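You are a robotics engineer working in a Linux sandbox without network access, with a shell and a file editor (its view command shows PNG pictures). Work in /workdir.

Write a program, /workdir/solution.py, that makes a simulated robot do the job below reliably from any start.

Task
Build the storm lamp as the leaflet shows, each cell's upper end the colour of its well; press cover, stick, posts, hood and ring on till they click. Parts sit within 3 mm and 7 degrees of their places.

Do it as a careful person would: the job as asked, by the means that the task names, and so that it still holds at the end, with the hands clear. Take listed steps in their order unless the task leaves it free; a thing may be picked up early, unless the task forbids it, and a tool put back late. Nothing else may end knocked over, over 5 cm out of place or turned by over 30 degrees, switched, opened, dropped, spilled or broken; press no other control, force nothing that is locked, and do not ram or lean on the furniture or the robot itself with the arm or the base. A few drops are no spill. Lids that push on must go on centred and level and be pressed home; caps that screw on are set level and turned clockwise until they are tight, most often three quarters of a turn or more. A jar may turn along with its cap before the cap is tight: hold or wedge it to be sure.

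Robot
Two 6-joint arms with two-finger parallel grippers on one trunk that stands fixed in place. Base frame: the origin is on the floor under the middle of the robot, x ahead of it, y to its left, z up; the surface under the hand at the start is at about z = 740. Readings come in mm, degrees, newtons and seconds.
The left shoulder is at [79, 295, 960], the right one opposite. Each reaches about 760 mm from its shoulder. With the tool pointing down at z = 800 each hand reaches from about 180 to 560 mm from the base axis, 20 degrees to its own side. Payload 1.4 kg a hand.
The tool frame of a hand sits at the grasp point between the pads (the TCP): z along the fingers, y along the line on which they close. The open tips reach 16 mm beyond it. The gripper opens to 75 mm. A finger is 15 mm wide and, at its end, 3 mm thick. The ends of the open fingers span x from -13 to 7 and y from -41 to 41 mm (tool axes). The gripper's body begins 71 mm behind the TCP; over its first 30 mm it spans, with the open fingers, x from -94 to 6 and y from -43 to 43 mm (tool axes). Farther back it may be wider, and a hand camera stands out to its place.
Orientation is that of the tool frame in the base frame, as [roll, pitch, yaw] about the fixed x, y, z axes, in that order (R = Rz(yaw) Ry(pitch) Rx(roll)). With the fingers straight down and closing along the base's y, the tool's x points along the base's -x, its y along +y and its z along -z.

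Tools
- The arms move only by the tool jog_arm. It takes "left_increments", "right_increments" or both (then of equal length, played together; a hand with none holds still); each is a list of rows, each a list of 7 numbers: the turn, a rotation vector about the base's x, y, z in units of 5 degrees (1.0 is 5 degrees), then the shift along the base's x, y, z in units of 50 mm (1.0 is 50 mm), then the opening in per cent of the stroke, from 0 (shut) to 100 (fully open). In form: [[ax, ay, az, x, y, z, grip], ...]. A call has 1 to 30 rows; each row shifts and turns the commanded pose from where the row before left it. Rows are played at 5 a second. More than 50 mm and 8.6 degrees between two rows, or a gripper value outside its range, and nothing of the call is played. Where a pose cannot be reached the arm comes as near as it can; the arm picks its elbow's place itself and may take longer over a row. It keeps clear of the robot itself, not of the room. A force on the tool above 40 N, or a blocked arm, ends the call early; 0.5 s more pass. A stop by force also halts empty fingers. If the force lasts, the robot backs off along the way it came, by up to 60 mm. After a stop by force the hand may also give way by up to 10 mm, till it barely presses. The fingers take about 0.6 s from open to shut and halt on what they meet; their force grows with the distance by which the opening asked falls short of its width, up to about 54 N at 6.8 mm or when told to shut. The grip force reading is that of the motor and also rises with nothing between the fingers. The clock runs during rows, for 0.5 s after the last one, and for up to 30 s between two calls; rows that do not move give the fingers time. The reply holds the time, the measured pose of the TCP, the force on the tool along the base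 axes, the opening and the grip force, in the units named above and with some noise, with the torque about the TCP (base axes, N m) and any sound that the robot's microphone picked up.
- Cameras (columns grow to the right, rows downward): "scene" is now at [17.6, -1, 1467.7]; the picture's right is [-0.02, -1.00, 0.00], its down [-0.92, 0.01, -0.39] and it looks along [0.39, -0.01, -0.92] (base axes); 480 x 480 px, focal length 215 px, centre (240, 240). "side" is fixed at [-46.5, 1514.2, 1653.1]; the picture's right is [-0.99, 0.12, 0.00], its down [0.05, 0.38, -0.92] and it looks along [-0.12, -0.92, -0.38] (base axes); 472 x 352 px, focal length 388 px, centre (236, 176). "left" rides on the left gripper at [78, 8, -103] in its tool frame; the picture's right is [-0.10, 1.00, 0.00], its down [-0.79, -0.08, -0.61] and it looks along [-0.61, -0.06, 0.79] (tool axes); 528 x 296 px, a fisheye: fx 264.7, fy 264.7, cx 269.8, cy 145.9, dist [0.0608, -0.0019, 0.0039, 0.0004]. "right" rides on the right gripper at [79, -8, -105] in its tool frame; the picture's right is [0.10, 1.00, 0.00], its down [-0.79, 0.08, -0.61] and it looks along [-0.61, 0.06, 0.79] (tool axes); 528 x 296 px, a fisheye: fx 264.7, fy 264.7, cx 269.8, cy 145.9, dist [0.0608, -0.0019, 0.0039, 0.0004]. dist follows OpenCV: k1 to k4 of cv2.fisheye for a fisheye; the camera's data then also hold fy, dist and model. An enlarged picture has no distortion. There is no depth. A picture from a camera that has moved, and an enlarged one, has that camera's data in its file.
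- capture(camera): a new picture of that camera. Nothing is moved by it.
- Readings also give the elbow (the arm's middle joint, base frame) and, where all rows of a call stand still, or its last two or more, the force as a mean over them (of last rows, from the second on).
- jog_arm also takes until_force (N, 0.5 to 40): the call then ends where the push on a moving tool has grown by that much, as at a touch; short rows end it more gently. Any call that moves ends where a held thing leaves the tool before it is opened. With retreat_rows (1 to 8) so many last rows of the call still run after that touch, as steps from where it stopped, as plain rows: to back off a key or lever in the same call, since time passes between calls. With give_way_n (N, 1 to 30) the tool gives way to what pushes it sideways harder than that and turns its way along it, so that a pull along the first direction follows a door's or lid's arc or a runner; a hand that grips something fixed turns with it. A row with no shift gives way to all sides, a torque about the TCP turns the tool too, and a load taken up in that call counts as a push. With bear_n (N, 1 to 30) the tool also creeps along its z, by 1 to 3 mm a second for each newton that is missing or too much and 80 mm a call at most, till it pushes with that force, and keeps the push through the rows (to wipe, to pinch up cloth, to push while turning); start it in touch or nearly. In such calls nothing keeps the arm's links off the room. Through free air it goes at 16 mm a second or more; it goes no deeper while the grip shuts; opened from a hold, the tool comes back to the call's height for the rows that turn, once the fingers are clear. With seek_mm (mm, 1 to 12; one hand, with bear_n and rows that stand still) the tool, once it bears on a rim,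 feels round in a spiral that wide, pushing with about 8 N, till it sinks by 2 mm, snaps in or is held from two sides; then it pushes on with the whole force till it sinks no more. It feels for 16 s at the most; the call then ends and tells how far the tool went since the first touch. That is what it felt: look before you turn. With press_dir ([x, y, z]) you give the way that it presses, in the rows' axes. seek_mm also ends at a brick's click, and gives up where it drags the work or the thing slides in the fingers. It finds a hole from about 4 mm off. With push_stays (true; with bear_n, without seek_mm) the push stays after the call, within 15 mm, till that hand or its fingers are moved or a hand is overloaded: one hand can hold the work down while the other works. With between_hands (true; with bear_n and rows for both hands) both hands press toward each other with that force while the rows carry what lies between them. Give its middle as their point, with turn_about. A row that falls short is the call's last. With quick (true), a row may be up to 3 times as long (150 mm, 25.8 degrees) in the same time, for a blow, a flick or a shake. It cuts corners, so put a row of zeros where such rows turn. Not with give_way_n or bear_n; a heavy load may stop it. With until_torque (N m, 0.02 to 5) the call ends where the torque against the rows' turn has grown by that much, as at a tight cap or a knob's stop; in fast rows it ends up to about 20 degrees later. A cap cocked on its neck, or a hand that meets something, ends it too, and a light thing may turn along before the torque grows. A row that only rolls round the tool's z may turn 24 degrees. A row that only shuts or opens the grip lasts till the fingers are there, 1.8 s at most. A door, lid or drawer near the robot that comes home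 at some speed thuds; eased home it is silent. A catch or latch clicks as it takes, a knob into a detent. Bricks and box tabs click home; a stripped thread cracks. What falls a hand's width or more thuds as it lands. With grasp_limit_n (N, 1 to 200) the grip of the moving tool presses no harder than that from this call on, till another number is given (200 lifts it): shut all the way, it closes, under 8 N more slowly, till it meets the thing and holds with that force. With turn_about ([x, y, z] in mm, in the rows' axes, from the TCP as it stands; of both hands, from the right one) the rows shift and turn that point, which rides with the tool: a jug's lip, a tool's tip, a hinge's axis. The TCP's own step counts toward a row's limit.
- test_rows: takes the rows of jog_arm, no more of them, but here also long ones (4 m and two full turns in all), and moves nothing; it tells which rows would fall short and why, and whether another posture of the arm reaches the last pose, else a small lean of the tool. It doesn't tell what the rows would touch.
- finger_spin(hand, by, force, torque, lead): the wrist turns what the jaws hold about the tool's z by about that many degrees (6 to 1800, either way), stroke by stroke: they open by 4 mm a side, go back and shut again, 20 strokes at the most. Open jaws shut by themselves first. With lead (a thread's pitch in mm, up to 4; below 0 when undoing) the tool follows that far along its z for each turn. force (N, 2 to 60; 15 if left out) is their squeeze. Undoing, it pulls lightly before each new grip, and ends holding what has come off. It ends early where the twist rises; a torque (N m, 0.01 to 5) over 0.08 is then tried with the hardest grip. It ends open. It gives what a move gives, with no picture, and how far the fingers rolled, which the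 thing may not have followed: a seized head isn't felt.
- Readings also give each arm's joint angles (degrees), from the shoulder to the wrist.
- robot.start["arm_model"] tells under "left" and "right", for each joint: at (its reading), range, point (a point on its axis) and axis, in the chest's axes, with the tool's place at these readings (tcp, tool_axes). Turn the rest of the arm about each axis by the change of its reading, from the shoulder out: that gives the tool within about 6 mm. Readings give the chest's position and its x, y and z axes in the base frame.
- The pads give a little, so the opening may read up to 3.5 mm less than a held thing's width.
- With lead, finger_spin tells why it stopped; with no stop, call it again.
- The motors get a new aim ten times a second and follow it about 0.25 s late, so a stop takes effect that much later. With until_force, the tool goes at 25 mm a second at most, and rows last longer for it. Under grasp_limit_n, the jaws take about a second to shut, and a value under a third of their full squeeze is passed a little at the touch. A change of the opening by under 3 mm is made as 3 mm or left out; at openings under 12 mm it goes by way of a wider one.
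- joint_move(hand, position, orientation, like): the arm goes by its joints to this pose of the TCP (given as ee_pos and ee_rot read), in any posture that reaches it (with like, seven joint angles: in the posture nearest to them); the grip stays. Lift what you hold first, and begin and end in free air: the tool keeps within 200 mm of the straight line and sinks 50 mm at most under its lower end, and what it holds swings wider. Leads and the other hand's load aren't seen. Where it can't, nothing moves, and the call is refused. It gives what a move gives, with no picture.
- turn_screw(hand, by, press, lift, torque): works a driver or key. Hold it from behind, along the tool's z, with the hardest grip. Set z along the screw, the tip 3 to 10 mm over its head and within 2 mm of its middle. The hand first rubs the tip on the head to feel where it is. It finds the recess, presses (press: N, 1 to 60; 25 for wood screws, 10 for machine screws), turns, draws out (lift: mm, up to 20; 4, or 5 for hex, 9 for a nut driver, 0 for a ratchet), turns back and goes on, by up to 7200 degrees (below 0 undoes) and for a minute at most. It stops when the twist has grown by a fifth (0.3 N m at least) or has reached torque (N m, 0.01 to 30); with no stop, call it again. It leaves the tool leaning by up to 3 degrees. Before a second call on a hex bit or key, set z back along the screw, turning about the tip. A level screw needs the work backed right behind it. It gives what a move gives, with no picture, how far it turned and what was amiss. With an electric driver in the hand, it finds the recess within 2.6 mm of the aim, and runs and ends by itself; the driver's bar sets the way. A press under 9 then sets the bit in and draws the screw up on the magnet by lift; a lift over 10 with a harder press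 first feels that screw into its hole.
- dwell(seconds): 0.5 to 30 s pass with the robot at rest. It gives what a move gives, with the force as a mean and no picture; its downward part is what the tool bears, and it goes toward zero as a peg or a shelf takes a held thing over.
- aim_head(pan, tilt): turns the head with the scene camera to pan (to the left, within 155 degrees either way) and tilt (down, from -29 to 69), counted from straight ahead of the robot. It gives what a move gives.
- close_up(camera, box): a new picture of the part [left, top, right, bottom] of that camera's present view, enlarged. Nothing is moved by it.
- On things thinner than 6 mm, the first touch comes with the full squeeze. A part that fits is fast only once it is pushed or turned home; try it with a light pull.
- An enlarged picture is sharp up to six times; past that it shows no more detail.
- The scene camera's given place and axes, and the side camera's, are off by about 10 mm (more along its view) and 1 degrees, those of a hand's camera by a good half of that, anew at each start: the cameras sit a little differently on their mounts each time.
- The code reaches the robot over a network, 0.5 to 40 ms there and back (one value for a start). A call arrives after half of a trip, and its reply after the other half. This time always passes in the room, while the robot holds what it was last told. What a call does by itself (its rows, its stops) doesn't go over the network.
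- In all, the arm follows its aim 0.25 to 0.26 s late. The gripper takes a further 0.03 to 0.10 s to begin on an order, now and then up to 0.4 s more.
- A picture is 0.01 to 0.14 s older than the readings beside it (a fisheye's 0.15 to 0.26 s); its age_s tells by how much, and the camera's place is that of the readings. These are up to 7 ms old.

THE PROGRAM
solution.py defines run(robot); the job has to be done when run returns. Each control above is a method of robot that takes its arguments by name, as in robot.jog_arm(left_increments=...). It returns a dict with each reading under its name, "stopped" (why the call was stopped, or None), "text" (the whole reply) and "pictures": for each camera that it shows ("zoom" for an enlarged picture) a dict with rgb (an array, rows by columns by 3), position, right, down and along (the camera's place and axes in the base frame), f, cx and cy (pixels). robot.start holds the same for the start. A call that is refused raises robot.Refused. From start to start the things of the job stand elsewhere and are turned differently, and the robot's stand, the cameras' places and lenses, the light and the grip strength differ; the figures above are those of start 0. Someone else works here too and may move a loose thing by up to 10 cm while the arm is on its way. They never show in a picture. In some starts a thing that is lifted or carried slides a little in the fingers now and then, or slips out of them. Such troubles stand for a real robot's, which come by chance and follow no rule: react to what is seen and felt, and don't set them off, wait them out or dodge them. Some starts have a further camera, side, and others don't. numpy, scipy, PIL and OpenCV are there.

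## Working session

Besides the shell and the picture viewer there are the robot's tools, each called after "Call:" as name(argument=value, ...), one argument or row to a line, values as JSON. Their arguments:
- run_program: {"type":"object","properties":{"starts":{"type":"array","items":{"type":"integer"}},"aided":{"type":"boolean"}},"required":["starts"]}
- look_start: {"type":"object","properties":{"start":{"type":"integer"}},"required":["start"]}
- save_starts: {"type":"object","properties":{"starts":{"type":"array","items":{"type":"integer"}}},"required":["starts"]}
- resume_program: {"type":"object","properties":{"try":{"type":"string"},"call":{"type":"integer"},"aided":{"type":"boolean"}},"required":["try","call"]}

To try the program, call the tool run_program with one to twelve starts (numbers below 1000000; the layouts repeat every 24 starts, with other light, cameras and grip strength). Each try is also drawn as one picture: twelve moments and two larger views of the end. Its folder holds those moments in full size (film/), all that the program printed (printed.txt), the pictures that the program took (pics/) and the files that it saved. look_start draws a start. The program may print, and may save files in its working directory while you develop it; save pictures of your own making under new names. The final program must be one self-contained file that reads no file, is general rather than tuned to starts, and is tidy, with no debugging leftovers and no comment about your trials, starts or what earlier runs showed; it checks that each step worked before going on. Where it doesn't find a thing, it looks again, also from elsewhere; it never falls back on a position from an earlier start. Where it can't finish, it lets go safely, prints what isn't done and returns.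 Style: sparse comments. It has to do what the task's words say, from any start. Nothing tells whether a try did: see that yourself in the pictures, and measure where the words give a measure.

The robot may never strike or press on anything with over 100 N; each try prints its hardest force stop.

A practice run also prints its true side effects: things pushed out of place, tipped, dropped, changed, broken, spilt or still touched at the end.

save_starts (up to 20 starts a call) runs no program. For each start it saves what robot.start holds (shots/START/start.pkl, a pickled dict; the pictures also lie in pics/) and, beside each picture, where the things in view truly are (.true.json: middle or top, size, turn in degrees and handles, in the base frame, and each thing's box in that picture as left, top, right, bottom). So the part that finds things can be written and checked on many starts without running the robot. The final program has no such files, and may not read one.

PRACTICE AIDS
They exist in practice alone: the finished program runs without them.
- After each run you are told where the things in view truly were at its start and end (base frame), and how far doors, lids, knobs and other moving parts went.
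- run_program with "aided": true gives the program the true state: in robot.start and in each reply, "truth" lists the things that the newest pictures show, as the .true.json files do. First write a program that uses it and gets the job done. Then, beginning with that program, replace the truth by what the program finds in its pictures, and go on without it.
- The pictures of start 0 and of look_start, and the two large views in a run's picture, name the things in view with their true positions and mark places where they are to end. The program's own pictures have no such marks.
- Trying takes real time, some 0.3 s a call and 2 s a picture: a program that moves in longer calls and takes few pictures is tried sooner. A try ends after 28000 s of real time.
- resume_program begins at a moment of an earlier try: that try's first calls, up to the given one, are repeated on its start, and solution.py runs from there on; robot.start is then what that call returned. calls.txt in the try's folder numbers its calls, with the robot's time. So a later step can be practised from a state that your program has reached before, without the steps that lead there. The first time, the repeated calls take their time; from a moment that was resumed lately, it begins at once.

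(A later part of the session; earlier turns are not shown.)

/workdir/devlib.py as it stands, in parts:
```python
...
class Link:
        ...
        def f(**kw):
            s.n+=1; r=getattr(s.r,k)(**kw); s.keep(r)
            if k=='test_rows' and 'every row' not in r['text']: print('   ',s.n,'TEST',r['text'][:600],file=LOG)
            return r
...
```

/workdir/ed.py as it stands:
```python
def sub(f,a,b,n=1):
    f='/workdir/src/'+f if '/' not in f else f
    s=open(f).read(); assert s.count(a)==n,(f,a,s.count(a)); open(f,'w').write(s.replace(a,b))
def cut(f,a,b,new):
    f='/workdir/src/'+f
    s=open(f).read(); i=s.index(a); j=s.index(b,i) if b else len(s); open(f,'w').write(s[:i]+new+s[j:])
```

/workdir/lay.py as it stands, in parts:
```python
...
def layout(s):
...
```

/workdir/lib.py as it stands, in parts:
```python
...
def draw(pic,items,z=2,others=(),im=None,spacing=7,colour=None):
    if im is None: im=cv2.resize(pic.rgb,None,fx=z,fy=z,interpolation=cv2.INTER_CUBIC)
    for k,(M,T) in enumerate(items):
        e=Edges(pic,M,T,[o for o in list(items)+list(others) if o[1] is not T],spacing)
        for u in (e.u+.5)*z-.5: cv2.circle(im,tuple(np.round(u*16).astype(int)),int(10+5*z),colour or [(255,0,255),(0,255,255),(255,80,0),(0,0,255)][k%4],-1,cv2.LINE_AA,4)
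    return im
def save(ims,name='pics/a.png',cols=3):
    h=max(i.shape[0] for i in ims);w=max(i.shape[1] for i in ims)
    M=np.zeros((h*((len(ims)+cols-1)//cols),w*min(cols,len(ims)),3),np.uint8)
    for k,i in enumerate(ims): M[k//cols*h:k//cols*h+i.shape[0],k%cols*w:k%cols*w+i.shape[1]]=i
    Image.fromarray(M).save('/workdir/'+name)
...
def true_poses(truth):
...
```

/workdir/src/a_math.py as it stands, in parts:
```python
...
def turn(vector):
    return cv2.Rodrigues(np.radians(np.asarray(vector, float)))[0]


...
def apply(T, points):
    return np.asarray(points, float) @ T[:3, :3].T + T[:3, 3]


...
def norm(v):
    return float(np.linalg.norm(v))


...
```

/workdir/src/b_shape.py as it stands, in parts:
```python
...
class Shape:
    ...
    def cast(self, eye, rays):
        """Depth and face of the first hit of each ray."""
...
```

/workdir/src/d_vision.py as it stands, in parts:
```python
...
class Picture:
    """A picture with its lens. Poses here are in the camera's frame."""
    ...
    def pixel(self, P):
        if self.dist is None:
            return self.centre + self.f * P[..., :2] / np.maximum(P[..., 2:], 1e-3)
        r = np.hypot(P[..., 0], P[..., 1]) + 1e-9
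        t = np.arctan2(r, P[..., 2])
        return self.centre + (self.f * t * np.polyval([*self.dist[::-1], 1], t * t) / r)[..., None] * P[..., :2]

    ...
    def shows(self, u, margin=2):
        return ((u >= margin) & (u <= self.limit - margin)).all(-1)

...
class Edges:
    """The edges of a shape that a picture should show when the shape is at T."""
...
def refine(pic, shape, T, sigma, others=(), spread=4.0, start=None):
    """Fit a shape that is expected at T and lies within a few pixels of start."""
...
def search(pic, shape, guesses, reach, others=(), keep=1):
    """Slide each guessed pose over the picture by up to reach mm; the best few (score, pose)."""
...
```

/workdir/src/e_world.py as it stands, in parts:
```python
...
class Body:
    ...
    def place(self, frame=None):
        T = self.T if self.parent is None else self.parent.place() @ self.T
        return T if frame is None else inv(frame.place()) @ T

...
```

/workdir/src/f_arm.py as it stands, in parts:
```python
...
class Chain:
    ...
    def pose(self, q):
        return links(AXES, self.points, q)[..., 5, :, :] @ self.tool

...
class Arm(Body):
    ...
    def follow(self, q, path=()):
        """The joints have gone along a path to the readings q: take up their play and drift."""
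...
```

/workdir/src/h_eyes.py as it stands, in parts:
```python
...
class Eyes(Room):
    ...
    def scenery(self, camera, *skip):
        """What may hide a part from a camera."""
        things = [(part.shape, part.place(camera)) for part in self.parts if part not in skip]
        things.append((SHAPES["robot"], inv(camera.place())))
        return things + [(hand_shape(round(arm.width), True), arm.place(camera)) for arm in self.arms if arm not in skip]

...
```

Call:
run_program(
  starts=[24,25,27,29,31,33,36,38,41,43,46,47],
  aided=true,
)

```text
start 24: the program ran to its end; ended at 58 s after 53 calls; force stops 0; side effects: none; picture: runs/025_start24/film.png
truly, at the start (base frame, mm): lamp base middle [274.0, 5.0, 757.0], turned 101.0 degrees; lamp cell middle [433.0, -6.0, 765.0], turned -90.0 degrees; lamp cell middle [361.0, 38.0, 765.0], turned 112.0 degrees; lamp cell middle [215.0, 120.0, 770.0], turned 90.0 degrees; lamp cell middle [280.0, 120.0, 770.0], turned 90.0 degrees; reflector middle [319.0, -307.0, 753.0], turned 77.0 degrees; clear globe middle [406.0, -291.0, 784.0], turned -83.0 degrees; cell cover middle [221.0, -185.0, 770.0], turned -137.0 degrees; light stick middle [415.0, 200.0, 781.0], turned -90.0 degrees; guard post middle [350.0, 200.0, 798.0], turned -90.0 degrees; guard post middle [350.0, 120.0, 798.0], turned -90.0 degrees; lamp hood middle [391.0, -139.0, 756.0], turned -43.0 degrees; carrying ring middle [229.0, 291.0, 748.0], turned 51.0 degrees; lamp parts board middle [315.0, 160.0, 749.0], turned -90.0 degrees; cross divider middle [314.0, 485.0, 782.0], turned -90.0 degrees; storm lamp leaflet middle [574.0, 2.0, 873.0], turned -90.0 degrees
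truly, at the end (base frame, mm): lamp base middle [274.0, 5.0, 757.0], turned 101.0 degrees; lamp cell middle [433.0, -6.0, 765.0], turned -90.0 degrees; lamp cell middle [361.0, 38.0, 765.0], turned 112.0 degrees; lamp cell middle [215.0, 120.0, 770.0], turned 90.0 degrees; lamp cell middle [280.0, 120.0, 770.0], turned 90.0 degrees; reflector middle [319.0, -307.0, 753.0], turned 77.0 degrees; clear globe middle [406.0, -291.0, 784.0], turned -83.0 degrees; cell cover middle [221.0, -185.0, 770.0], turned -137.0 degrees; light stick middle [415.0, 200.0, 781.0], turned -90.0 degrees; guard post middle [350.0, 200.0, 798.0], turned -90.0 degrees; guard post middle [350.0, 120.0, 798.0], turned -90.0 degrees; lamp hood middle [391.0, -139.0, 756.0], turned -43.0 degrees; carrying ring middle [229.0, 291.0, 748.0], turned 51.0 degrees; cross divider middle [314.0, 485.0, 782.0], turned -90.0 degrees; short mould wall middle [370.0, 485.0, 771.0], turned -90.0 degrees; cross divider middle [262.0, 485.0, 782.0], turned -90.0 degrees
12 views

start 25: the program ran to its end; ended at 68 s after 57 calls; force stops 0; side effects: none; picture: runs/025_start25/film.png
truly, at the start (base frame, mm): lamp base middle [302.0, -6.0, 757.0], turned -102.0 degrees; lamp cell middle [418.0, -82.0, 765.0], turned -8.0 degrees; lamp cell middle [270.0, 259.0, 765.0], turned -40.0 degrees; lamp cell middle [220.0, 99.0, 770.0], turned 90.0 degrees; lamp cell middle [285.0, 99.0, 770.0], turned 90.0 degrees; reflector middle [416.0, -373.0, 753.0], turned -30.0 degrees; clear globe middle [200.0, -358.0, 784.0], turned -33.0 degrees; cell cover middle [247.0, -174.0, 770.0], turned -150.0 degrees; light stick middle [420.0, 179.0, 781.0], turned -90.0 degrees; guard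 post middle [355.0, 179.0, 798.0], turned -90.0 degrees; guard post middle [355.0, 99.0, 798.0], turned -90.0 degrees; lamp hood middle [394.0, -223.0, 756.0], turned -9.0 degrees; carrying ring middle [375.0, 320.0, 748.0], turned -132.0 degrees; lamp parts board middle [320.0, 139.0, 749.0], turned -90.0 degrees; storm lamp leaflet middle [574.0, 2.0, 873.0], turned -90.0 degrees; cross divider middle [314.0, 485.0, 782.0], turned -90.0 degrees
truly, at the end (base frame, mm): lamp base middle [302.0, -6.0, 757.0], turned -102.0 degrees; lamp cell middle [418.0, -82.0, 765.0], turned -8.0 degrees; lamp cell middle [270.0, 259.0, 765.0], turned -40.0 degrees; lamp cell middle [220.0, 99.0, 770.0], turned 90.0 degrees; lamp cell middle [285.0, 99.0, 770.0], turned 90.0 degrees; reflector middle [416.0, -373.0, 753.0], turned -30.0 degrees; clear globe middle [200.0, -358.0, 784.0], turned -33.0 degrees; cell cover middle [247.0, -174.0, 770.0], turned -150.0 degrees; light stick middle [420.0, 179.0, 781.0], turned -90.0 degrees; guard post middle [355.0, 179.0, 798.0], turned -90.0 degrees; guard post middle [355.0, 99.0, 798.0], turned -90.0 degrees; lamp hood middle [394.0, -223.0, 756.0], turned -9.0 degrees; carrying ring middle [375.0, 320.0, 748.0], turned -132.0 degrees; cross divider middle [314.0, 485.0, 782.0], turned -90.0 degrees; short mould wall middle [370.0, 485.0, 771.0], turned -90.0 degrees; short mould wall middle [428.0, 485.0, 771.0], turned -90.0 degrees
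14 views

start 27: the program ran to its end; ended at 63 s after 55 calls; force stops 0; side effects: none; picture: runs/025_start27/film.png
truly, at the start (base frame, mm): lamp base middle [276.0, -161.0, 757.0], turned -75.0 degrees; lamp cell middle [331.0, 100.0, 770.0], turned -12.0 degrees; lamp cell middle [398.0, 214.0, 765.0], turned -144.0 degrees; lamp cell middle [265.0, 20.0, 770.0], turned 90.0 degrees; lamp cell middle [330.0, 20.0, 770.0], turned 90.0 degrees; reflector middle [441.0, -73.0, 753.0], turned 115.0 degrees; clear globe middle [430.0, -352.0, 784.0], turned -114.0 degrees; cell cover middle [292.0, -368.0, 770.0], turned -61.0 degrees; light stick middle [465.0, 100.0, 781.0], turned -90.0 degrees; guard post middle [400.0, 100.0, 798.0], turned -90.0 degrees; guard post middle [400.0, 20.0, 798.0], turned -90.0 degrees; lamp hood middle [423.0, -205.0, 756.0], turned -110.0 degrees; carrying ring middle [246.0, 188.0, 748.0], turned -36.0 degrees; lamp parts board middle [365.0, 60.0, 749.0], turned -90.0 degrees; storm lamp leaflet middle [624.0, -98.0, 873.0], turned -90.0 degrees; cross divider middle [260.0, 385.0, 782.0], turned -90.0 degrees
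truly, at the end (base frame, mm): lamp base middle [276.0, -161.0, 757.0], turned -75.0 degrees; lamp cell middle [331.0, 100.0, 770.0], turned -12.0 degrees; lamp cell middle [398.0, 214.0, 765.0], turned -144.0 degrees; lamp cell middle [265.0, 20.0, 770.0], turned 90.0 degrees; lamp cell middle [330.0, 20.0, 770.0], turned 90.0 degrees; reflector middle [441.0, -73.0, 753.0], turned 115.0 degrees; clear globe middle [430.0, -352.0, 784.0], turned -114.0 degrees; cell cover middle [292.0, -368.0, 770.0], turned -61.0 degrees; light stick middle [465.0, 100.0, 781.0], turned -90.0 degrees; guard post middle [400.0, 100.0, 798.0], turned -90.0 degrees; guard post middle [400.0, 20.0, 798.0], turned -90.0 degrees; lamp hood middle [423.0, -205.0, 756.0], turned -110.0 degrees; carrying ring middle [246.0, 188.0, 748.0], turned -36.0 degrees; cross divider middle [364.0, 385.0, 782.0], turned -90.0 degrees; cross divider middle [312.0, 385.0, 782.0], turned -90.0 degrees; short mould wall middle [420.0, 385.0, 771.0], turned -90.0 degrees
13 views

start 29: the program ran to its end; ended at 47 s after 45 calls; force stops 0; side effects: none; picture: runs/025_start29/film.png
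truly, at the start (base frame, mm): lamp base middle [501.0, -60.0, 757.0], turned -87.0 degrees; lamp cell middle [371.0, -30.0, 765.0], turned -120.0 degrees; lamp cell middle [511.0, 301.0, 765.0], turned -34.0 degrees; lamp cell middle [363.0, 66.0, 770.0], turned 87.0 degrees; lamp cell middle [428.0, 62.0, 770.0], turned 87.0 degrees; reflector middle [461.0, -384.0, 753.0], turned -162.0 degrees; clear globe middle [586.0, -309.0, 784.0], turned 178.0 degrees; cell cover middle [372.0, -223.0, 770.0], turned -109.0 degrees; light stick middle [567.0, 134.0, 781.0], turned -93.0 degrees; guard post middle [502.0, 138.0, 798.0], turned -93.0 degrees; guard post middle [498.0, 58.0, 798.0], turned -93.0 degrees; lamp hood middle [540.0, -195.0, 756.0], turned -40.0 degrees; carrying ring middle [416.0, 250.0, 748.0], turned -53.0 degrees; lamp parts board middle [465.0, 100.0, 749.0], turned -93.0 degrees; cross divider middle [360.0, 435.0, 782.0], turned -90.0 degrees; cross divider middle [412.0, 435.0, 782.0], turned -90.0 degrees
truly, at the end (base frame, mm): lamp base middle [501.0, -60.0, 757.0], turned -87.0 degrees; lamp cell middle [371.0, -30.0, 765.0], turned -120.0 degrees; lamp cell middle [511.0, 301.0, 765.0], turned -34.0 degrees; lamp cell middle [363.0, 66.0, 770.0], turned 87.0 degrees; lamp cell middle [428.0, 62.0, 770.0], turned 87.0 degrees; reflector middle [461.0, -384.0, 753.0], turned -162.0 degrees; clear globe middle [586.0, -309.0, 784.0], turned 178.0 degrees; cell cover middle [372.0, -223.0, 770.0], turned -109.0 degrees; light stick middle [567.0, 134.0, 781.0], turned -93.0 degrees; guard post middle [502.0, 138.0, 798.0], turned -93.0 degrees; guard post middle [498.0, 58.0, 798.0], turned -93.0 degrees; lamp hood middle [540.0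, -195.0, 756.0], turned -40.0 degrees; carrying ring middle [416.0, 250.0, 748.0], turned -53.0 degrees; cross divider middle [360.0, 435.0, 782.0], turned -90.0 degrees; cross divider middle [412.0, 435.0, 782.0], turned -90.0 degrees; cross divider middle [464.0, 435.0, 782.0], turned -90.0 degrees
8 views

start 31: the program ran to its end; ended at 60 s after 55 calls; force stops 0; side effects: none; picture: runs/025_start31/film.png
truly, at the start (base frame, mm): lamp base middle [427.0, -65.0, 757.0], turned -92.0 degrees; lamp cell middle [469.0, 272.0, 765.0], turned -24.0 degrees; lamp cell middle [342.0, -102.0, 765.0], turned 79.0 degrees; lamp cell middle [236.0, 51.0, 770.0], turned 91.0 degrees; lamp cell middle [301.0, 52.0, 770.0], turned 91.0 degrees; reflector middle [298.0, -356.0, 753.0], turned -171.0 degrees; clear globe middle [408.0, -347.0, 784.0], turned 159.0 degrees; cell cover middle [293.0, -203.0, 770.0], turned -134.0 degrees; light stick middle [435.0, 133.0, 781.0], turned -89.0 degrees; guard post middle [370.0, 132.0, 798.0], turned -89.0 degrees; guard post middle [371.0, 52.0, 798.0], turned -89.0 degrees; lamp hood middle [440.0, -195.0, 756.0], turned -40.0 degrees; carrying ring middle [360.0, 246.0, 748.0], turned 167.0 degrees; lamp parts board middle [335.0, 92.0, 749.0], turned -89.0 degrees; storm lamp leaflet middle [624.0, -48.0, 873.0], turned -90.0 degrees; cross divider middle [312.0, 435.0, 782.0], turned -90.0 degrees
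truly, at the end (base frame, mm): lamp base middle [427.0, -65.0, 757.0], turned -92.0 degrees; lamp cell middle [469.0, 272.0, 765.0], turned -24.0 degrees; lamp cell middle [342.0, -102.0, 765.0], turned 79.0 degrees; lamp cell middle [236.0, 51.0, 770.0], turned 91.0 degrees; lamp cell middle [301.0, 52.0, 770.0], turned 91.0 degrees; reflector middle [298.0, -356.0, 753.0], turned -171.0 degrees; clear globe middle [408.0, -347.0, 784.0], turned 159.0 degrees; cell cover middle [293.0, -203.0, 770.0], turned -134.0 degrees; light stick middle [435.0, 133.0, 781.0], turned -89.0 degrees; guard post middle [370.0, 132.0, 798.0], turned -89.0 degrees; guard post middle [371.0, 52.0, 798.0], turned -89.0 degrees; lamp hood middle [440.0, -195.0, 756.0], turned -40.0 degrees; carrying ring middle [360.0, 246.0, 748.0], turned 167.0 degrees; cross divider middle [312.0, 435.0, 782.0], turned -90.0 degrees; cross divider middle [364.0, 435.0, 782.0], turned -90.0 degrees; cross divider middle [260.0, 435.0, 782.0], turned -90.0 degrees
13 views

start 33: the program ran to its end; ended at 61 s after 53 calls; force stops 0; side effects: none; picture: runs/025_start33/film.png
truly, at the start (base frame, mm): lamp base middle [310.0, -7.0, 757.0], turned -96.0 degrees; lamp cell middle [333.0, 270.0, 765.0], turned -30.0 degrees; lamp cell middle [408.0, 320.0, 765.0], turned 157.0 degrees; lamp cell middle [184.0, 115.0, 770.0], turned 91.0 degrees; lamp cell middle [249.0, 116.0, 770.0], turned 91.0 degrees; reflector middle [416.0, -347.0, 753.0], turned 59.0 degrees; clear globe middle [420.0, -250.0, 784.0], turned -90.0 degrees; cell cover middle [295.0, -316.0, 770.0], turned 129.0 degrees; light stick middle [382.0, 199.0, 781.0], turned -89.0 degrees; guard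 post middle [317.0, 197.0, 798.0], turned -89.0 degrees; guard post middle [319.0, 117.0, 798.0], turned -89.0 degrees; lamp hood middle [369.0, -143.0, 756.0], turned -33.0 degrees; carrying ring middle [405.0, 41.0, 748.0], turned 29.0 degrees; lamp parts board middle [283.0, 157.0, 749.0], turned -89.0 degrees; storm lamp leaflet middle [574.0, 2.0, 873.0], turned -90.0 degrees; cross divider middle [314.0, 485.0, 782.0], turned -90.0 degrees
truly, at the end (base frame, mm): lamp base middle [310.0, -7.0, 757.0], turned -96.0 degrees; lamp cell middle [333.0, 270.0, 765.0], turned -30.0 degrees; lamp cell middle [408.0, 320.0, 765.0], turned 157.0 degrees; lamp cell middle [184.0, 115.0, 770.0], turned 91.0 degrees; lamp cell middle [249.0, 116.0, 770.0], turned 91.0 degrees; reflector middle [416.0, -347.0, 753.0], turned 59.0 degrees; clear globe middle [420.0, -250.0, 784.0], turned -90.0 degrees; cell cover middle [295.0, -316.0, 770.0], turned 129.0 degrees; light stick middle [382.0, 199.0, 781.0], turned -89.0 degrees; guard post middle [317.0, 197.0, 798.0], turned -89.0 degrees; guard post middle [319.0, 117.0, 798.0], turned -89.0 degrees; lamp hood middle [369.0, -143.0, 756.0], turned -33.0 degrees; carrying ring middle [405.0, 41.0, 748.0], turned 29.0 degrees; short mould wall middle [370.0, 485.0, 771.0], turned -90.0 degrees; cross divider middle [314.0, 485.0, 782.0], turned -90.0 degrees; short mould wall middle [428.0, 485.0, 771.0], turned -90.0 degrees
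12 views

start 36: the program ran to its end; ended at 64 s after 55 calls; force stops 0; side effects: none; picture: runs/025_start36/film.png
truly, at the start (base frame, mm): lamp base middle [434.0, -49.0, 757.0], turned -59.0 degrees; lamp cell middle [308.0, 239.0, 765.0], turned 48.0 degrees; lamp cell middle [336.0, 20.0, 765.0], turned 133.0 degrees; lamp cell middle [277.0, 87.0, 770.0], turned 92.0 degrees; lamp cell middle [342.0, 90.0, 770.0], turned 92.0 degrees; reflector middle [248.0, -323.0, 753.0], turned 168.0 degrees; clear globe middle [478.0, -296.0, 784.0], turned -88.0 degrees; cell cover middle [352.0, -429.0, 770.0], turned 172.0 degrees; light stick middle [474.0, 174.0, 781.0], turned -88.0 degrees; guard post middle [409.0, 172.0, 798.0], turned -88.0 degrees; guard post middle [412.0, 92.0, 798.0], turned -88.0 degrees; lamp hood middle [364.0, -199.0, 756.0], turned -74.0 degrees; carrying ring middle [263.0, -57.0, 748.0], turned 129.0 degrees; lamp parts board middle [375.0, 131.0, 749.0], turned -88.0 degrees; storm lamp leaflet middle [624.0, -48.0, 873.0], turned -90.0 degrees; cross divider middle [260.0, 435.0, 782.0], turned -90.0 degrees
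truly, at the end (base frame, mm): lamp base middle [434.0, -49.0, 757.0], turned -59.0 degrees; lamp cell middle [308.0, 239.0, 765.0], turned 48.0 degrees; lamp cell middle [336.0, 20.0, 765.0], turned 133.0 degrees; lamp cell middle [277.0, 87.0, 770.0], turned 92.0 degrees; lamp cell middle [342.0, 90.0, 770.0], turned 92.0 degrees; reflector middle [248.0, -323.0, 753.0], turned 168.0 degrees; clear globe middle [478.0, -296.0, 784.0], turned -88.0 degrees; cell cover middle [352.0, -429.0, 770.0], turned 172.0 degrees; light stick middle [474.0, 174.0, 781.0], turned -88.0 degrees; guard post middle [409.0, 172.0, 798.0], turned -88.0 degrees; guard post middle [412.0, 92.0, 798.0], turned -88.0 degrees; lamp hood middle [364.0, -199.0, 756.0], turned -74.0 degrees; carrying ring middle [263.0, -57.0, 748.0], turned 129.0 degrees; cross divider middle [364.0, 435.0, 782.0], turned -90.0 degrees; cross divider middle [312.0, 435.0, 782.0], turned -90.0 degrees; short mould wall middle [420.0, 435.0, 771.0], turned -90.0 degrees
13 views

start 38: the program ran to its end; ended at 59 s after 53 calls; force stops 0; side effects: none; picture: runs/025_start38/film.png
truly, at the start (base frame, mm): lamp base middle [489.0, -60.0, 757.0], turned -90.0 degrees; lamp cell middle [328.0, -82.0, 765.0], turned -88.0 degrees; lamp cell middle [407.0, -17.0, 765.0], turned -154.0 degrees; lamp cell middle [343.0, 76.0, 770.0], turned 97.0 degrees; lamp cell middle [407.0, 85.0, 770.0], turned 97.0 degrees; reflector middle [451.0, -371.0, 753.0], turned -169.0 degrees; clear globe middle [575.0, -334.0, 784.0], turned -87.0 degrees; cell cover middle [386.0, -227.0, 770.0], turned -123.0 degrees; light stick middle [531.0, 181.0, 781.0], turned -83.0 degrees;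 guard post middle [466.0, 173.0, 798.0], turned -83.0 degrees; guard post middle [477.0, 94.0, 798.0], turned -83.0 degrees; lamp hood middle [540.0, -195.0, 756.0], turned -40.0 degrees; carrying ring middle [582.0, -48.0, 748.0], turned 88.0 degrees; lamp parts board middle [437.0, 129.0, 749.0], turned -83.0 degrees; cross divider middle [360.0, 435.0, 782.0], turned -90.0 degrees; cross divider middle [412.0, 435.0, 782.0], turned -90.0 degrees
truly, at the end (base frame, mm): lamp base middle [489.0, -60.0, 757.0], turned -90.0 degrees; lamp cell middle [328.0, -82.0, 765.0], turned -88.0 degrees; lamp cell middle [407.0, -17.0, 765.0], turned -154.0 degrees; lamp cell middle [343.0, 76.0, 770.0], turned 97.0 degrees; lamp cell middle [407.0, 85.0, 770.0], turned 97.0 degrees; reflector middle [451.0, -371.0, 753.0], turned -169.0 degrees; clear globe middle [575.0, -334.0, 784.0], turned -87.0 degrees; cell cover middle [386.0, -227.0, 770.0], turned -123.0 degrees; light stick middle [531.0, 181.0, 781.0], turned -83.0 degrees; guard post middle [466.0, 173.0, 798.0], turned -83.0 degrees; guard post middle [477.0, 94.0, 798.0], turned -83.0 degrees; lamp hood middle [540.0, -195.0, 756.0], turned -40.0 degrees; carrying ring middle [582.0, -48.0, 748.0], turned 88.0 degrees; cross divider middle [360.0, 435.0, 782.0], turned -90.0 degrees; cross divider middle [412.0, 435.0, 782.0], turned -90.0 degrees; cross divider middle [464.0, 435.0, 782.0], turned -90.0 degrees
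12 views

start 41: the program ran to its end; ended at 63 s after 57 calls; force stops 0; side effects: none; picture: runs/025_start41/film.png
truly, at the start (base frame, mm): lamp base middle [543.0, -43.0, 757.0], turned -12.0 degrees; lamp cell middle [491.0, 305.0, 765.0], turned -101.0 degrees; lamp cell middle [383.0, 255.0, 765.0], turned -146.0 degrees; lamp cell middle [365.0, 70.0, 770.0], turned 90.0 degrees; lamp cell middle [430.0, 70.0, 770.0], turned 90.0 degrees; reflector middle [508.0, -332.0, 753.0], turned 62.0 degrees; clear globe middle [412.0, -389.0, 784.0], turned 172.0 degrees; cell cover middle [374.0, -139.0, 770.0], turned -136.0 degrees; light stick middle [565.0, 150.0, 781.0], turned -90.0 degrees; guard post middle [500.0, 150.0, 798.0], turned -90.0 degrees; guard post middle [500.0, 70.0, 798.0], turned -90.0 degrees; lamp hood middle [535.0, -197.0, 756.0], turned -44.0 degrees; carrying ring middle [562.0, 210.0, 748.0], turned -82.0 degrees; cross divider middle [360.0, 435.0, 782.0], turned -90.0 degrees; cross divider middle [412.0, 435.0, 782.0], turned -90.0 degrees; cross divider middle [464.0, 435.0, 782.0], turned -90.0 degrees
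truly, at the end (base frame, mm): lamp base middle [543.0, -43.0, 757.0], turned -12.0 degrees; lamp cell middle [491.0, 305.0, 765.0], turned -101.0 degrees; lamp cell middle [383.0, 255.0, 765.0], turned -146.0 degrees; lamp cell middle [365.0, 70.0, 770.0], turned 90.0 degrees; lamp cell middle [430.0, 70.0, 770.0], turned 90.0 degrees; reflector middle [508.0, -332.0, 753.0], turned 62.0 degrees; clear globe middle [412.0, -389.0, 784.0], turned 172.0 degrees; cell cover middle [374.0, -139.0, 770.0], turned -136.0 degrees; light stick middle [565.0, 150.0, 781.0], turned -90.0 degrees; guard post middle [500.0, 150.0, 798.0], turned -90.0 degrees; guard post middle [500.0, 70.0, 798.0], turned -90.0 degrees; lamp hood middle [535.0, -197.0, 756.0], turned -44.0 degrees; carrying ring middle [562.0, 210.0, 748.0], turned -82.0 degrees; cross divider middle [360.0, 435.0, 782.0], turned -90.0 degrees; cross divider middle [412.0, 435.0, 782.0], turned -90.0 degrees; cross divider middle [464.0, 435.0, 782.0], turned -90.0 degrees
15 views

start 43: the program ran to its end; ended at 59 s after 53 calls; force stops 0; side effects: none; picture: runs/025_start43/film.png
truly, at the start (base frame, mm): lamp base middle [450.0, -57.0, 757.0], turned 83.0 degrees; lamp cell middle [306.0, 147.0, 770.0], turned 90.0 degrees; lamp cell middle [297.0, 207.0, 765.0], turned -47.0 degrees; lamp cell middle [306.0, 67.0, 770.0], turned 90.0 degrees; lamp cell middle [371.0, 67.0, 770.0], turned 90.0 degrees; reflector middle [352.0, -336.0, 753.0], turned -96.0 degrees; clear globe middle [505.0, -350.0, 784.0], turned 117.0 degrees; cell cover middle [318.0, -221.0, 770.0], turned -138.0 degrees; light stick middle [506.0, 147.0, 781.0], turned -90.0 degrees; guard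 post middle [441.0, 147.0, 798.0], turned -90.0 degrees; guard post middle [441.0, 67.0, 798.0], turned -90.0 degrees; lamp hood middle [489.0, -206.0, 756.0], turned -45.0 degrees; carrying ring middle [487.0, 295.0, 748.0], turned -102.0 degrees; lamp parts board middle [406.0, 107.0, 749.0], turned -90.0 degrees; cross divider middle [310.0, 435.0, 782.0], turned -90.0 degrees; cross divider middle [362.0, 435.0, 782.0], turned -90.0 degrees
truly, at the end (base frame, mm): lamp base middle [450.0, -57.0, 757.0], turned 83.0 degrees; lamp cell middle [306.0, 147.0, 770.0], turned 90.0 degrees; lamp cell middle [297.0, 207.0, 765.0], turned -47.0 degrees; lamp cell middle [306.0, 67.0, 770.0], turned 90.0 degrees; lamp cell middle [371.0, 67.0, 770.0], turned 90.0 degrees; reflector middle [352.0, -336.0, 753.0], turned -96.0 degrees; clear globe middle [505.0, -350.0, 784.0], turned 117.0 degrees; cell cover middle [318.0, -221.0, 770.0], turned -138.0 degrees; light stick middle [506.0, 147.0, 781.0], turned -90.0 degrees; guard post middle [441.0, 147.0, 798.0], turned -90.0 degrees; guard post middle [441.0, 67.0, 798.0], turned -90.0 degrees; lamp hood middle [489.0, -206.0, 756.0], turned -45.0 degrees; carrying ring middle [487.0, 295.0, 748.0], turned -102.0 degrees; cross divider middle [310.0, 435.0, 782.0], turned -90.0 degrees; cross divider middle [362.0, 435.0, 782.0], turned -90.0 degrees; cross divider middle [414.0, 435.0, 782.0], turned -90.0 degrees
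12 views

start 46: the program ran to its end; ended at 66 s after 55 calls; force stops 0; side effects: none; picture: runs/025_start46/film.png
truly, at the start (base frame, mm): lamp base middle [378.0, 7.0, 757.0], turned 110.0 degrees; lamp cell middle [215.0, 200.0, 770.0], turned 90.0 degrees; lamp cell middle [292.0, 289.0, 765.0], turned -76.0 degrees; lamp cell middle [215.0, 120.0, 770.0], turned 90.0 degrees; lamp cell middle [280.0, 120.0, 770.0], turned 90.0 degrees; reflector middle [308.0, -267.0, 753.0], turned -162.0 degrees; clear globe middle [263.0, -385.0, 784.0], turned -85.0 degrees; cell cover middle [224.0, -120.0, 770.0], turned -106.0 degrees; light stick middle [415.0, 200.0, 781.0], turned -90.0 degrees; guard post middle [350.0, 200.0, 798.0], turned -90.0 degrees; guard post middle [350.0, 120.0, 798.0], turned -90.0 degrees; lamp hood middle [388.0, -136.0, 756.0], turned -46.0 degrees; carrying ring middle [361.0, 313.0, 748.0], turned -83.0 degrees; lamp parts board middle [315.0, 160.0, 749.0], turned -90.0 degrees; storm lamp leaflet middle [574.0, 2.0, 873.0], turned -90.0 degrees; cross divider middle [262.0, 485.0, 782.0], turned -90.0 degrees
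truly, at the end (base frame, mm): lamp base middle [378.0, 7.0, 757.0], turned 110.0 degrees; lamp cell middle [215.0, 200.0, 770.0], turned 90.0 degrees; lamp cell middle [292.0, 289.0, 765.0], turned -76.0 degrees; lamp cell middle [215.0, 120.0, 770.0], turned 90.0 degrees; lamp cell middle [280.0, 120.0, 770.0], turned 90.0 degrees; reflector middle [308.0, -267.0, 753.0], turned -162.0 degrees; clear globe middle [263.0, -385.0, 784.0], turned -85.0 degrees; cell cover middle [224.0, -120.0, 770.0], turned -106.0 degrees; light stick middle [415.0, 200.0, 781.0], turned -90.0 degrees; guard post middle [350.0, 200.0, 798.0], turned -90.0 degrees; guard post middle [350.0, 120.0, 798.0], turned -90.0 degrees; lamp hood middle [388.0, -136.0, 756.0], turned -46.0 degrees; carrying ring middle [361.0, 313.0, 748.0], turned -83.0 degrees; cross divider middle [262.0, 485.0, 782.0], turned -90.0 degrees; cross divider middle [314.0, 485.0, 782.0], turned -90.0 degrees; cross divider middle [210.0, 485.0, 782.0], turned -90.0 degrees
13 views

start 47: the program ran to its end; ended at 59 s after 53 calls; force stops 0; side effects: none; picture: runs/025_start47/film.png
truly, at the start (base frame, mm): lamp base middle [535.0, -54.0, 757.0], turned -18.0 degrees; lamp cell middle [345.0, -48.0, 765.0], turned 23.0 degrees; lamp cell middle [415.0, -55.0, 765.0], turned 78.0 degrees; lamp cell middle [375.0, 57.0, 770.0], turned 89.0 degrees; lamp cell middle [440.0, 56.0, 770.0], turned 89.0 degrees; reflector middle [517.0, -395.0, 753.0], turned -151.0 degrees; clear globe middle [429.0, -350.0, 784.0], turned -102.0 degrees; cell cover middle [368.0, -199.0, 770.0], turned -131.0 degrees; light stick middle [576.0, 133.0, 781.0], turned -91.0 degrees; guard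 post middle [511.0, 134.0, 798.0], turned -91.0 degrees; guard post middle [510.0, 54.0, 798.0], turned -91.0 degrees; lamp hood middle [532.0, -210.0, 756.0], turned -33.0 degrees; carrying ring middle [470.0, 243.0, 748.0], turned 28.0 degrees; lamp parts board middle [476.0, 95.0, 749.0], turned -91.0 degrees; cross divider middle [360.0, 435.0, 782.0], turned -90.0 degrees; cross divider middle [412.0, 435.0, 782.0], turned -90.0 degrees
truly, at the end (base frame, mm): lamp base middle [535.0, -54.0, 757.0], turned -18.0 degrees; lamp cell middle [345.0, -48.0, 765.0], turned 23.0 degrees; lamp cell middle [415.0, -55.0, 765.0], turned 78.0 degrees; lamp cell middle [375.0, 57.0, 770.0], turned 89.0 degrees; lamp cell middle [440.0, 56.0, 770.0], turned 89.0 degrees; reflector middle [517.0, -395.0, 753.0], turned -151.0 degrees; clear globe middle [429.0, -350.0, 784.0], turned -102.0 degrees; cell cover middle [368.0, -199.0, 770.0], turned -131.0 degrees; light stick middle [576.0, 133.0, 781.0], turned -91.0 degrees; guard post middle [511.0, 134.0, 798.0], turned -91.0 degrees; guard post middle [510.0, 54.0, 798.0], turned -91.0 degrees; lamp hood middle [532.0, -210.0, 756.0], turned -33.0 degrees; carrying ring middle [470.0, 243.0, 748.0], turned 28.0 degrees; cross divider middle [360.0, 435.0, 782.0], turned -90.0 degrees; cross divider middle [412.0, 435.0, 782.0], turned -90.0 degrees; cross divider middle [464.0, 435.0, 782.0], turned -90.0 degrees
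12 views
```

```bash
cd /workdir
python - <<'E'
from lib import *
V=pickle.load(open('runs/025_start38/survey.pkl','rb')); ims=[]
for side,qs,pics in V:
    for s,d in pics:
        p=Picture({**d,'rgb':cv2.imdecode(d['png'],1)}); im=p.rgb.copy()
        cs=cv2.findContours((p.green>.5).astype(np.uint8),cv2.RETR_LIST,cv2.CHAIN_APPROX_NONE)[0]; cv2.drawContours(im,cs,-1,(255,0,255),2)
        im=cv2.resize(im,None,fx=.5,fy=.5,interpolation=cv2.INTER_AREA); cv2.putText(im,'%s %d'%(s,p.f),(3,15),0,.5,(255,255,255)); ims.append(im)
save(ims,cols=6)
E
```

```text
(no output)
```

View /workdir/pics/a.png

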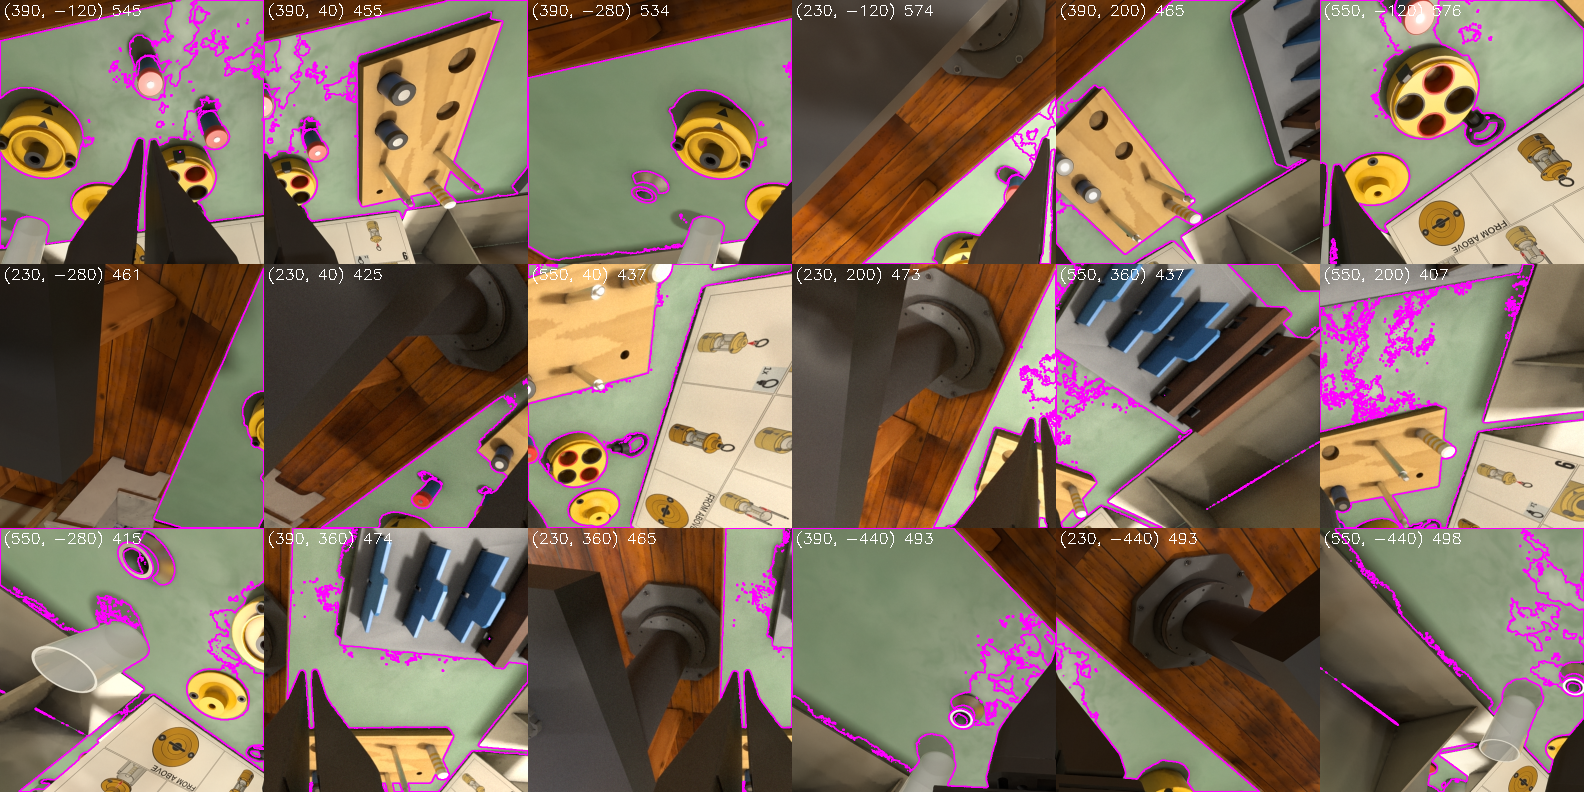

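```bash
cd /workdir; cat > d1.py <<'E'
from devlib import *
import dev2
from lay import layout
RING=pose(turn([101,0,0]),[0,0,0]); RING=at(z=8)@RING@at(z=-32.5)
def rests(kind):
    if kind=='ring': return [at(yaw=y)@RING for y in range(0,360,24)]
    return [at(yaw=y) for y in {'base':(0,22,45,67),'cover':(0,60,120),'hood':(0,60,120),'board':(-8,0,8)}.get(kind,(0,))]
def likeness(pic,shape,T,others):
    g=np.linspace(-1,1,36); P=apply(T,shape.middle); u=pic.pixel(P)+np.stack(np.meshgrid(g,g),-1).reshape(-1,2)*shape.size/norm(P)*pic.f*1.1
    u=u[pic.shows(u)]; rays=pic.ray(u); eye=inv(T)[:3,3]; depth,face=shape.cast(eye,rays@T[:3,:3])
    for o,S in others:
        face[o.cast(inv(S)[:3,3],rays@S[:3,:3])[0]<depth]=-1
    x,y=u[face>=0].astype(int).T; stuff=shape.stuff[face[face>=0]]; K=pic.kinds[y,x]
    if len(x)<5: return np.zeros(7)
    return np.r_[K[np.arange(len(x)),stuff][stuff>0].mean() if (stuff>0).any() else np.nan,K.mean(0)[1:],pic.green[y,x].mean()]
out=[]
for st in map(int,sys.argv[1:]):
    d='runs/025_start%d/'%st; j=pickle.load(open(glob.glob(d+'ck_first*')[0],'rb')); V=pickle.load(open(d+'survey.pkl','rb')); TR=true_poses(layout(st%24)); t0=time.time()
    for side,qs,pics in V:
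        for a,(q,w) in zip(j.arms,qs): a.follow(q); a.width=w
        arm=j.arms[side=='right']; C=inv(arm.camera.place()); others=j.scenery(arm.camera)
        for s,dd in pics:
            pic=Picture({**dd,'rgb':cv2.imdecode(dd['png'],1)})
            for kind in('board','base','cover','hood','globe','reflector','red cell','black cell','ring'):
                shape=SHAPES[kind]; g=(-140,-70,0,70,140) if kind=='board' else (-70,0,70); found=[]
                for x in g:
                    for y in g:
                        G=[C@at(s[0]+x,s[1]+y,TABLE)@R for R in rests(kind)]
                        e=Edges(pic,shape,G[0],others,12)
                        if e.framed*e.bare>.45: found+=search(pic,shape,G,42,others)
                for sc,T in sorted(found,key=lambda f:-f[0])[:3]:
                    S=refine(pic,shape,T,[6,6,12,4,4,15],others); e=Edges(pic,shape,S.T,others); W=arm.camera.place()@S.T
                    dist=min([norm(apply(W,shape.middle)[:2]-apply(Tt,shape.middle)[:2]) for n,Tt,_ in TR if n==kind])
                    near=min((norm(apply(W,shape.middle)[:2]-apply(Tt,SHAPES[n].middle)[:2]),n) for n,Tt,_ in TR)
                    out.append(dict(st=st,s=s,kind=kind,coarse=sc,score=S.score,n=S.count,vis=e.framed*e.bare,dist=dist,near=near,like=likeness(pic,shape,S.T,others),T=S.T,W=W))
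    print(st,time.time()-t0,flush=True)
pickle.dump(out,open('/tmp/d1_%s.pkl'%sys.argv[1],'wb'))
E
export OMP_NUM_THREADS=1 OPENBLAS_NUM_THREADS=1; (timeout 570 python d1.py 24 27 31 36 41 46 &  timeout 570 python d1.py 25 29 33 38 43 47; wait)
```

```text
24 40.8224081993103
25 41.697726249694824
27 41.15176463127136
29 41.79619336128235
31 42.68846392631531
33 43.6692168712616
36 43.738701581954956
38 44.074241161346436
41 41.94619393348694
43 43.61647415161133
46 45.00168251991272
47 45.15231800079346
```

```bash
cd /workdir; cat > d2.py <<'E'
from lib import *
O=sum([pickle.load(open(f,'rb')) for f in glob.glob('/tmp/d1_*.pkl')],[])
for k in('board','base','cover','hood','globe','reflector','red cell','black cell','ring'):
    o=[x for x in O if x['kind']==k and x['vis']>.5]
    tr=[x for x in o if x['dist']<38]; fa=sorted([x for x in o if x['dist']>=38],key=lambda x:-x['score'])
    best=sorted([max([x for x in tr if x['st']==s],key=lambda x:x['score'],default={'score':0,'like':np.zeros(7)}) for s in {x['st'] for x in O}],key=lambda x:x['score'])
    print(k,'TRUE best/start',np.array([x['score'] for x in best]),'\n   like',np.array([x['like'][0] for x in best]),'green',np.array([x['like'][6] for x in best]).max().round(2))
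    print('   FALSE',' '.join('%.2f(%s%d,%.2f,g%.1f)'%(x['score'],x['near'][1][:5],x['near'][0],x['like'][0],x['like'][6]) for x in fa[:8]))
E
python d2.py
```

```text
board TRUE best/start [0.36 0.37 0.38 0.41 0.41 0.42 0.43 0.43 0.43 0.43 0.44 0.47] 
   like [nan nan nan nan nan nan nan nan nan nan nan nan] green 0.0
   FALSE 0.35(black54,nan,g0.0) 0.32(red c183,nan,g0.1) 0.32(globe251,nan,g0.1) 0.32(black60,nan,g0.0) 0.31(black48,nan,g0.1) 0.31(post40,nan,g0.1) 0.30(black39,nan,g0.0) 0.30(ring170,nan,g0.0)
base TRUE best/start [0.42 0.44 0.44 0.45 0.46 0.47 0.49 0.49 0.51 0.51 0.52 0.52] 
   like [0.56 0.62 0.68 0.78 0.73 0.78 0.71 0.8  0.86 0.81 0.87 0.79] green 0.03
   FALSE 0.19(cover7,0.78,g0.0) 0.18(cover16,0.74,g0.0) 0.17(ring239,0.49,g0.0) 0.16(base41,0.44,g0.4) 0.16(cover39,0.80,g0.0) 0.16(cover12,0.81,g0.0) 0.16(base59,0.52,g0.4) 0.16(cover6,0.73,g0.0)
cover TRUE best/start [0.32 0.34 0.35 0.37 0.37 0.37 0.39 0.39 0.4  0.4  0.41 0.42] 
   like [0.66 0.86 0.85 0.76 0.79 0.84 0.85 0.83 0.86 0.77 0.89 0.85] green 0.01
   FALSE 0.20(hood15,0.75,g0.1) 0.20(hood15,0.75,g0.1) 0.19(cover49,0.78,g0.1) 0.19(hood8,0.68,g0.1) 0.18(hood8,0.67,g0.1) 0.18(hood8,0.63,g0.2) 0.18(base2,0.65,g0.0) 0.18(hood15,0.70,g0.1)
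hood TRUE best/start [0.38 0.39 0.4  0.42 0.42 0.42 0.42 0.43 0.43 0.44 0.47 0.49] 
   like [0.86 0.9  0.92 0.92 0.92 0.89 0.9  0.9  0.99 0.92 0.96 0.97] green 0.01
   FALSE 0.31(cover11,0.75,g0.0) 0.31(cover8,0.85,g0.0) 0.30(cover11,0.87,g0.0) 0.29(cover19,0.88,g0.0) 0.29(cover11,0.87,g0.0) 0.28(cover2,0.77,g0.0) 0.27(cover8,0.89,g0.0) 0.26(cover20,0.90,g0.0)
globe TRUE best/start [0.32 0.55 0.56 0.56 0.56 0.57 0.57 0.58 0.59 0.59 0.62 0.68] 
   like [0.71 0.67 0.8  0.73 0.73 0.55 0.71 0.62 0.73 0.79 0.72 0.67] green 0.4
   FALSE 0.33(cover9,0.17,g0.0) 0.28(cover17,0.18,g0.0) 0.26(cover9,0.06,g0.0) 0.26(cover32,0.13,g0.1) 0.25(cover7,0.15,g0.0) 0.25(hood225,0.29,g0.3) 0.25(cover5,0.08,g0.0) 0.24(cover36,0.03,g0.1)
reflector TRUE best/start [0.25 0.34 0.35 0.37 0.38 0.38 0.4  0.4  0.4  0.41 0.42 0.43] 
   like [nan nan nan nan nan nan nan nan nan nan nan nan] green 0.48
   FALSE 0.27(base35,nan,g0.0) 0.27(base22,nan,g0.0) 0.26(base26,nan,g0.0) 0.25(base26,nan,g0.0) 0.25(hood121,nan,g0.0) 0.24(base36,nan,g0.0) 0.24(base36,nan,g0.0) 0.24(base209,nan,g0.0)
red cell TRUE best/start [0.35 0.49 0.5  0.51 0.51 0.54 0.56 0.57 0.57 0.58 0.58 0.58] 
   like [0.61 0.81 0.83 0.75 0.84 0.82 0.79 0.87 0.87 0.85 0.81 0.81] green 0.12
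   FALSE 0.43(red c40,0.73,g0.1) 0.27(black6,0.22,g0.0) 0.26(black15,0.15,g0.0) 0.26(black10,0.29,g0.0) 0.25(black6,0.07,g0.0) 0.25(black5,0.10,g0.0) 0.24(black7,0.09,g0.0) 0.24(black16,0.13,g0.0)
black cell TRUE best/start [0.3  0.32 0.33 0.33 0.34 0.36 0.37 0.4  0.4  0.41 0.41 0.46] 
   like [0.28 0.31 0.19 0.29 0.24 0.3  0.37 0.43 0.42 0.4  0.49 0.37] green 0.05
   FALSE 0.35(red c7,0.37,g0.1) 0.35(red c17,0.43,g0.1) 0.34(red c15,0.40,g0.1) 0.34(red c11,0.37,g0.1) 0.33(red c22,0.39,g0.1) 0.33(red c19,0.41,g0.1) 0.32(red c6,0.38,g0.1) 0.31(red c12,0.38,g0.1)
ring TRUE best/start [0.25 0.25 0.27 0.27 0.29 0.3  0.31 0.33 0.36 0.44 0.45 0.46] 
   like [0.45 0.41 0.43 0.6  0.43 0.34 0.61 0.46 0.6  0.59 0.63 0.65] green 0.55
   FALSE 0.29(ring43,0.52,g0.1) 0.26(refle35,0.24,g0.5) 0.26(base21,0.09,g0.0) 0.23(refle36,0.17,g0.7) 0.22(refle35,0.21,g0.4) 0.21(stick228,0.15,g0.0) 0.21(refle13,0.30,g0.5) 0.21(base17,0.07,g0.0)
```

```bash
cd /workdir; cat > d3.py <<'E'
from lib import *
O=sum([pickle.load(open(f,'rb')) for f in glob.glob('/tmp/d1_*.pkl')],[]); ims=[]
for k in sys.argv[1:]:
  for st in sorted({x['st'] for x in O}):
    x=max([x for x in O if x['kind']==k and x['vis']>.5 and x['dist']<38 and x['st']==st],key=lambda x:x['score'])
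    d=[d for _,_,pics in pickle.load(open('runs/025_start%d/survey.pkl'%st,'rb')) for s,d in pics if s==x['s']][0]
    pic=Picture({**d,'rgb':cv2.imdecode(d['png'],1)}); im=draw(pic,[(SHAPES[k],x['T'])],2,spacing=9); u=pic.pixel(apply(x['T'],SHAPES[k].middle))
    im=cv2.getRectSubPix(im,(250,250),tuple(2*u)); cv2.putText(im,'%d %.2f'%(st,x['score']),(3,15),0,.5,(255,255,255)); ims.append(im)
save(ims,cols=6)
E
python d3.py ring "black cell"
```

```text
(no output)
```

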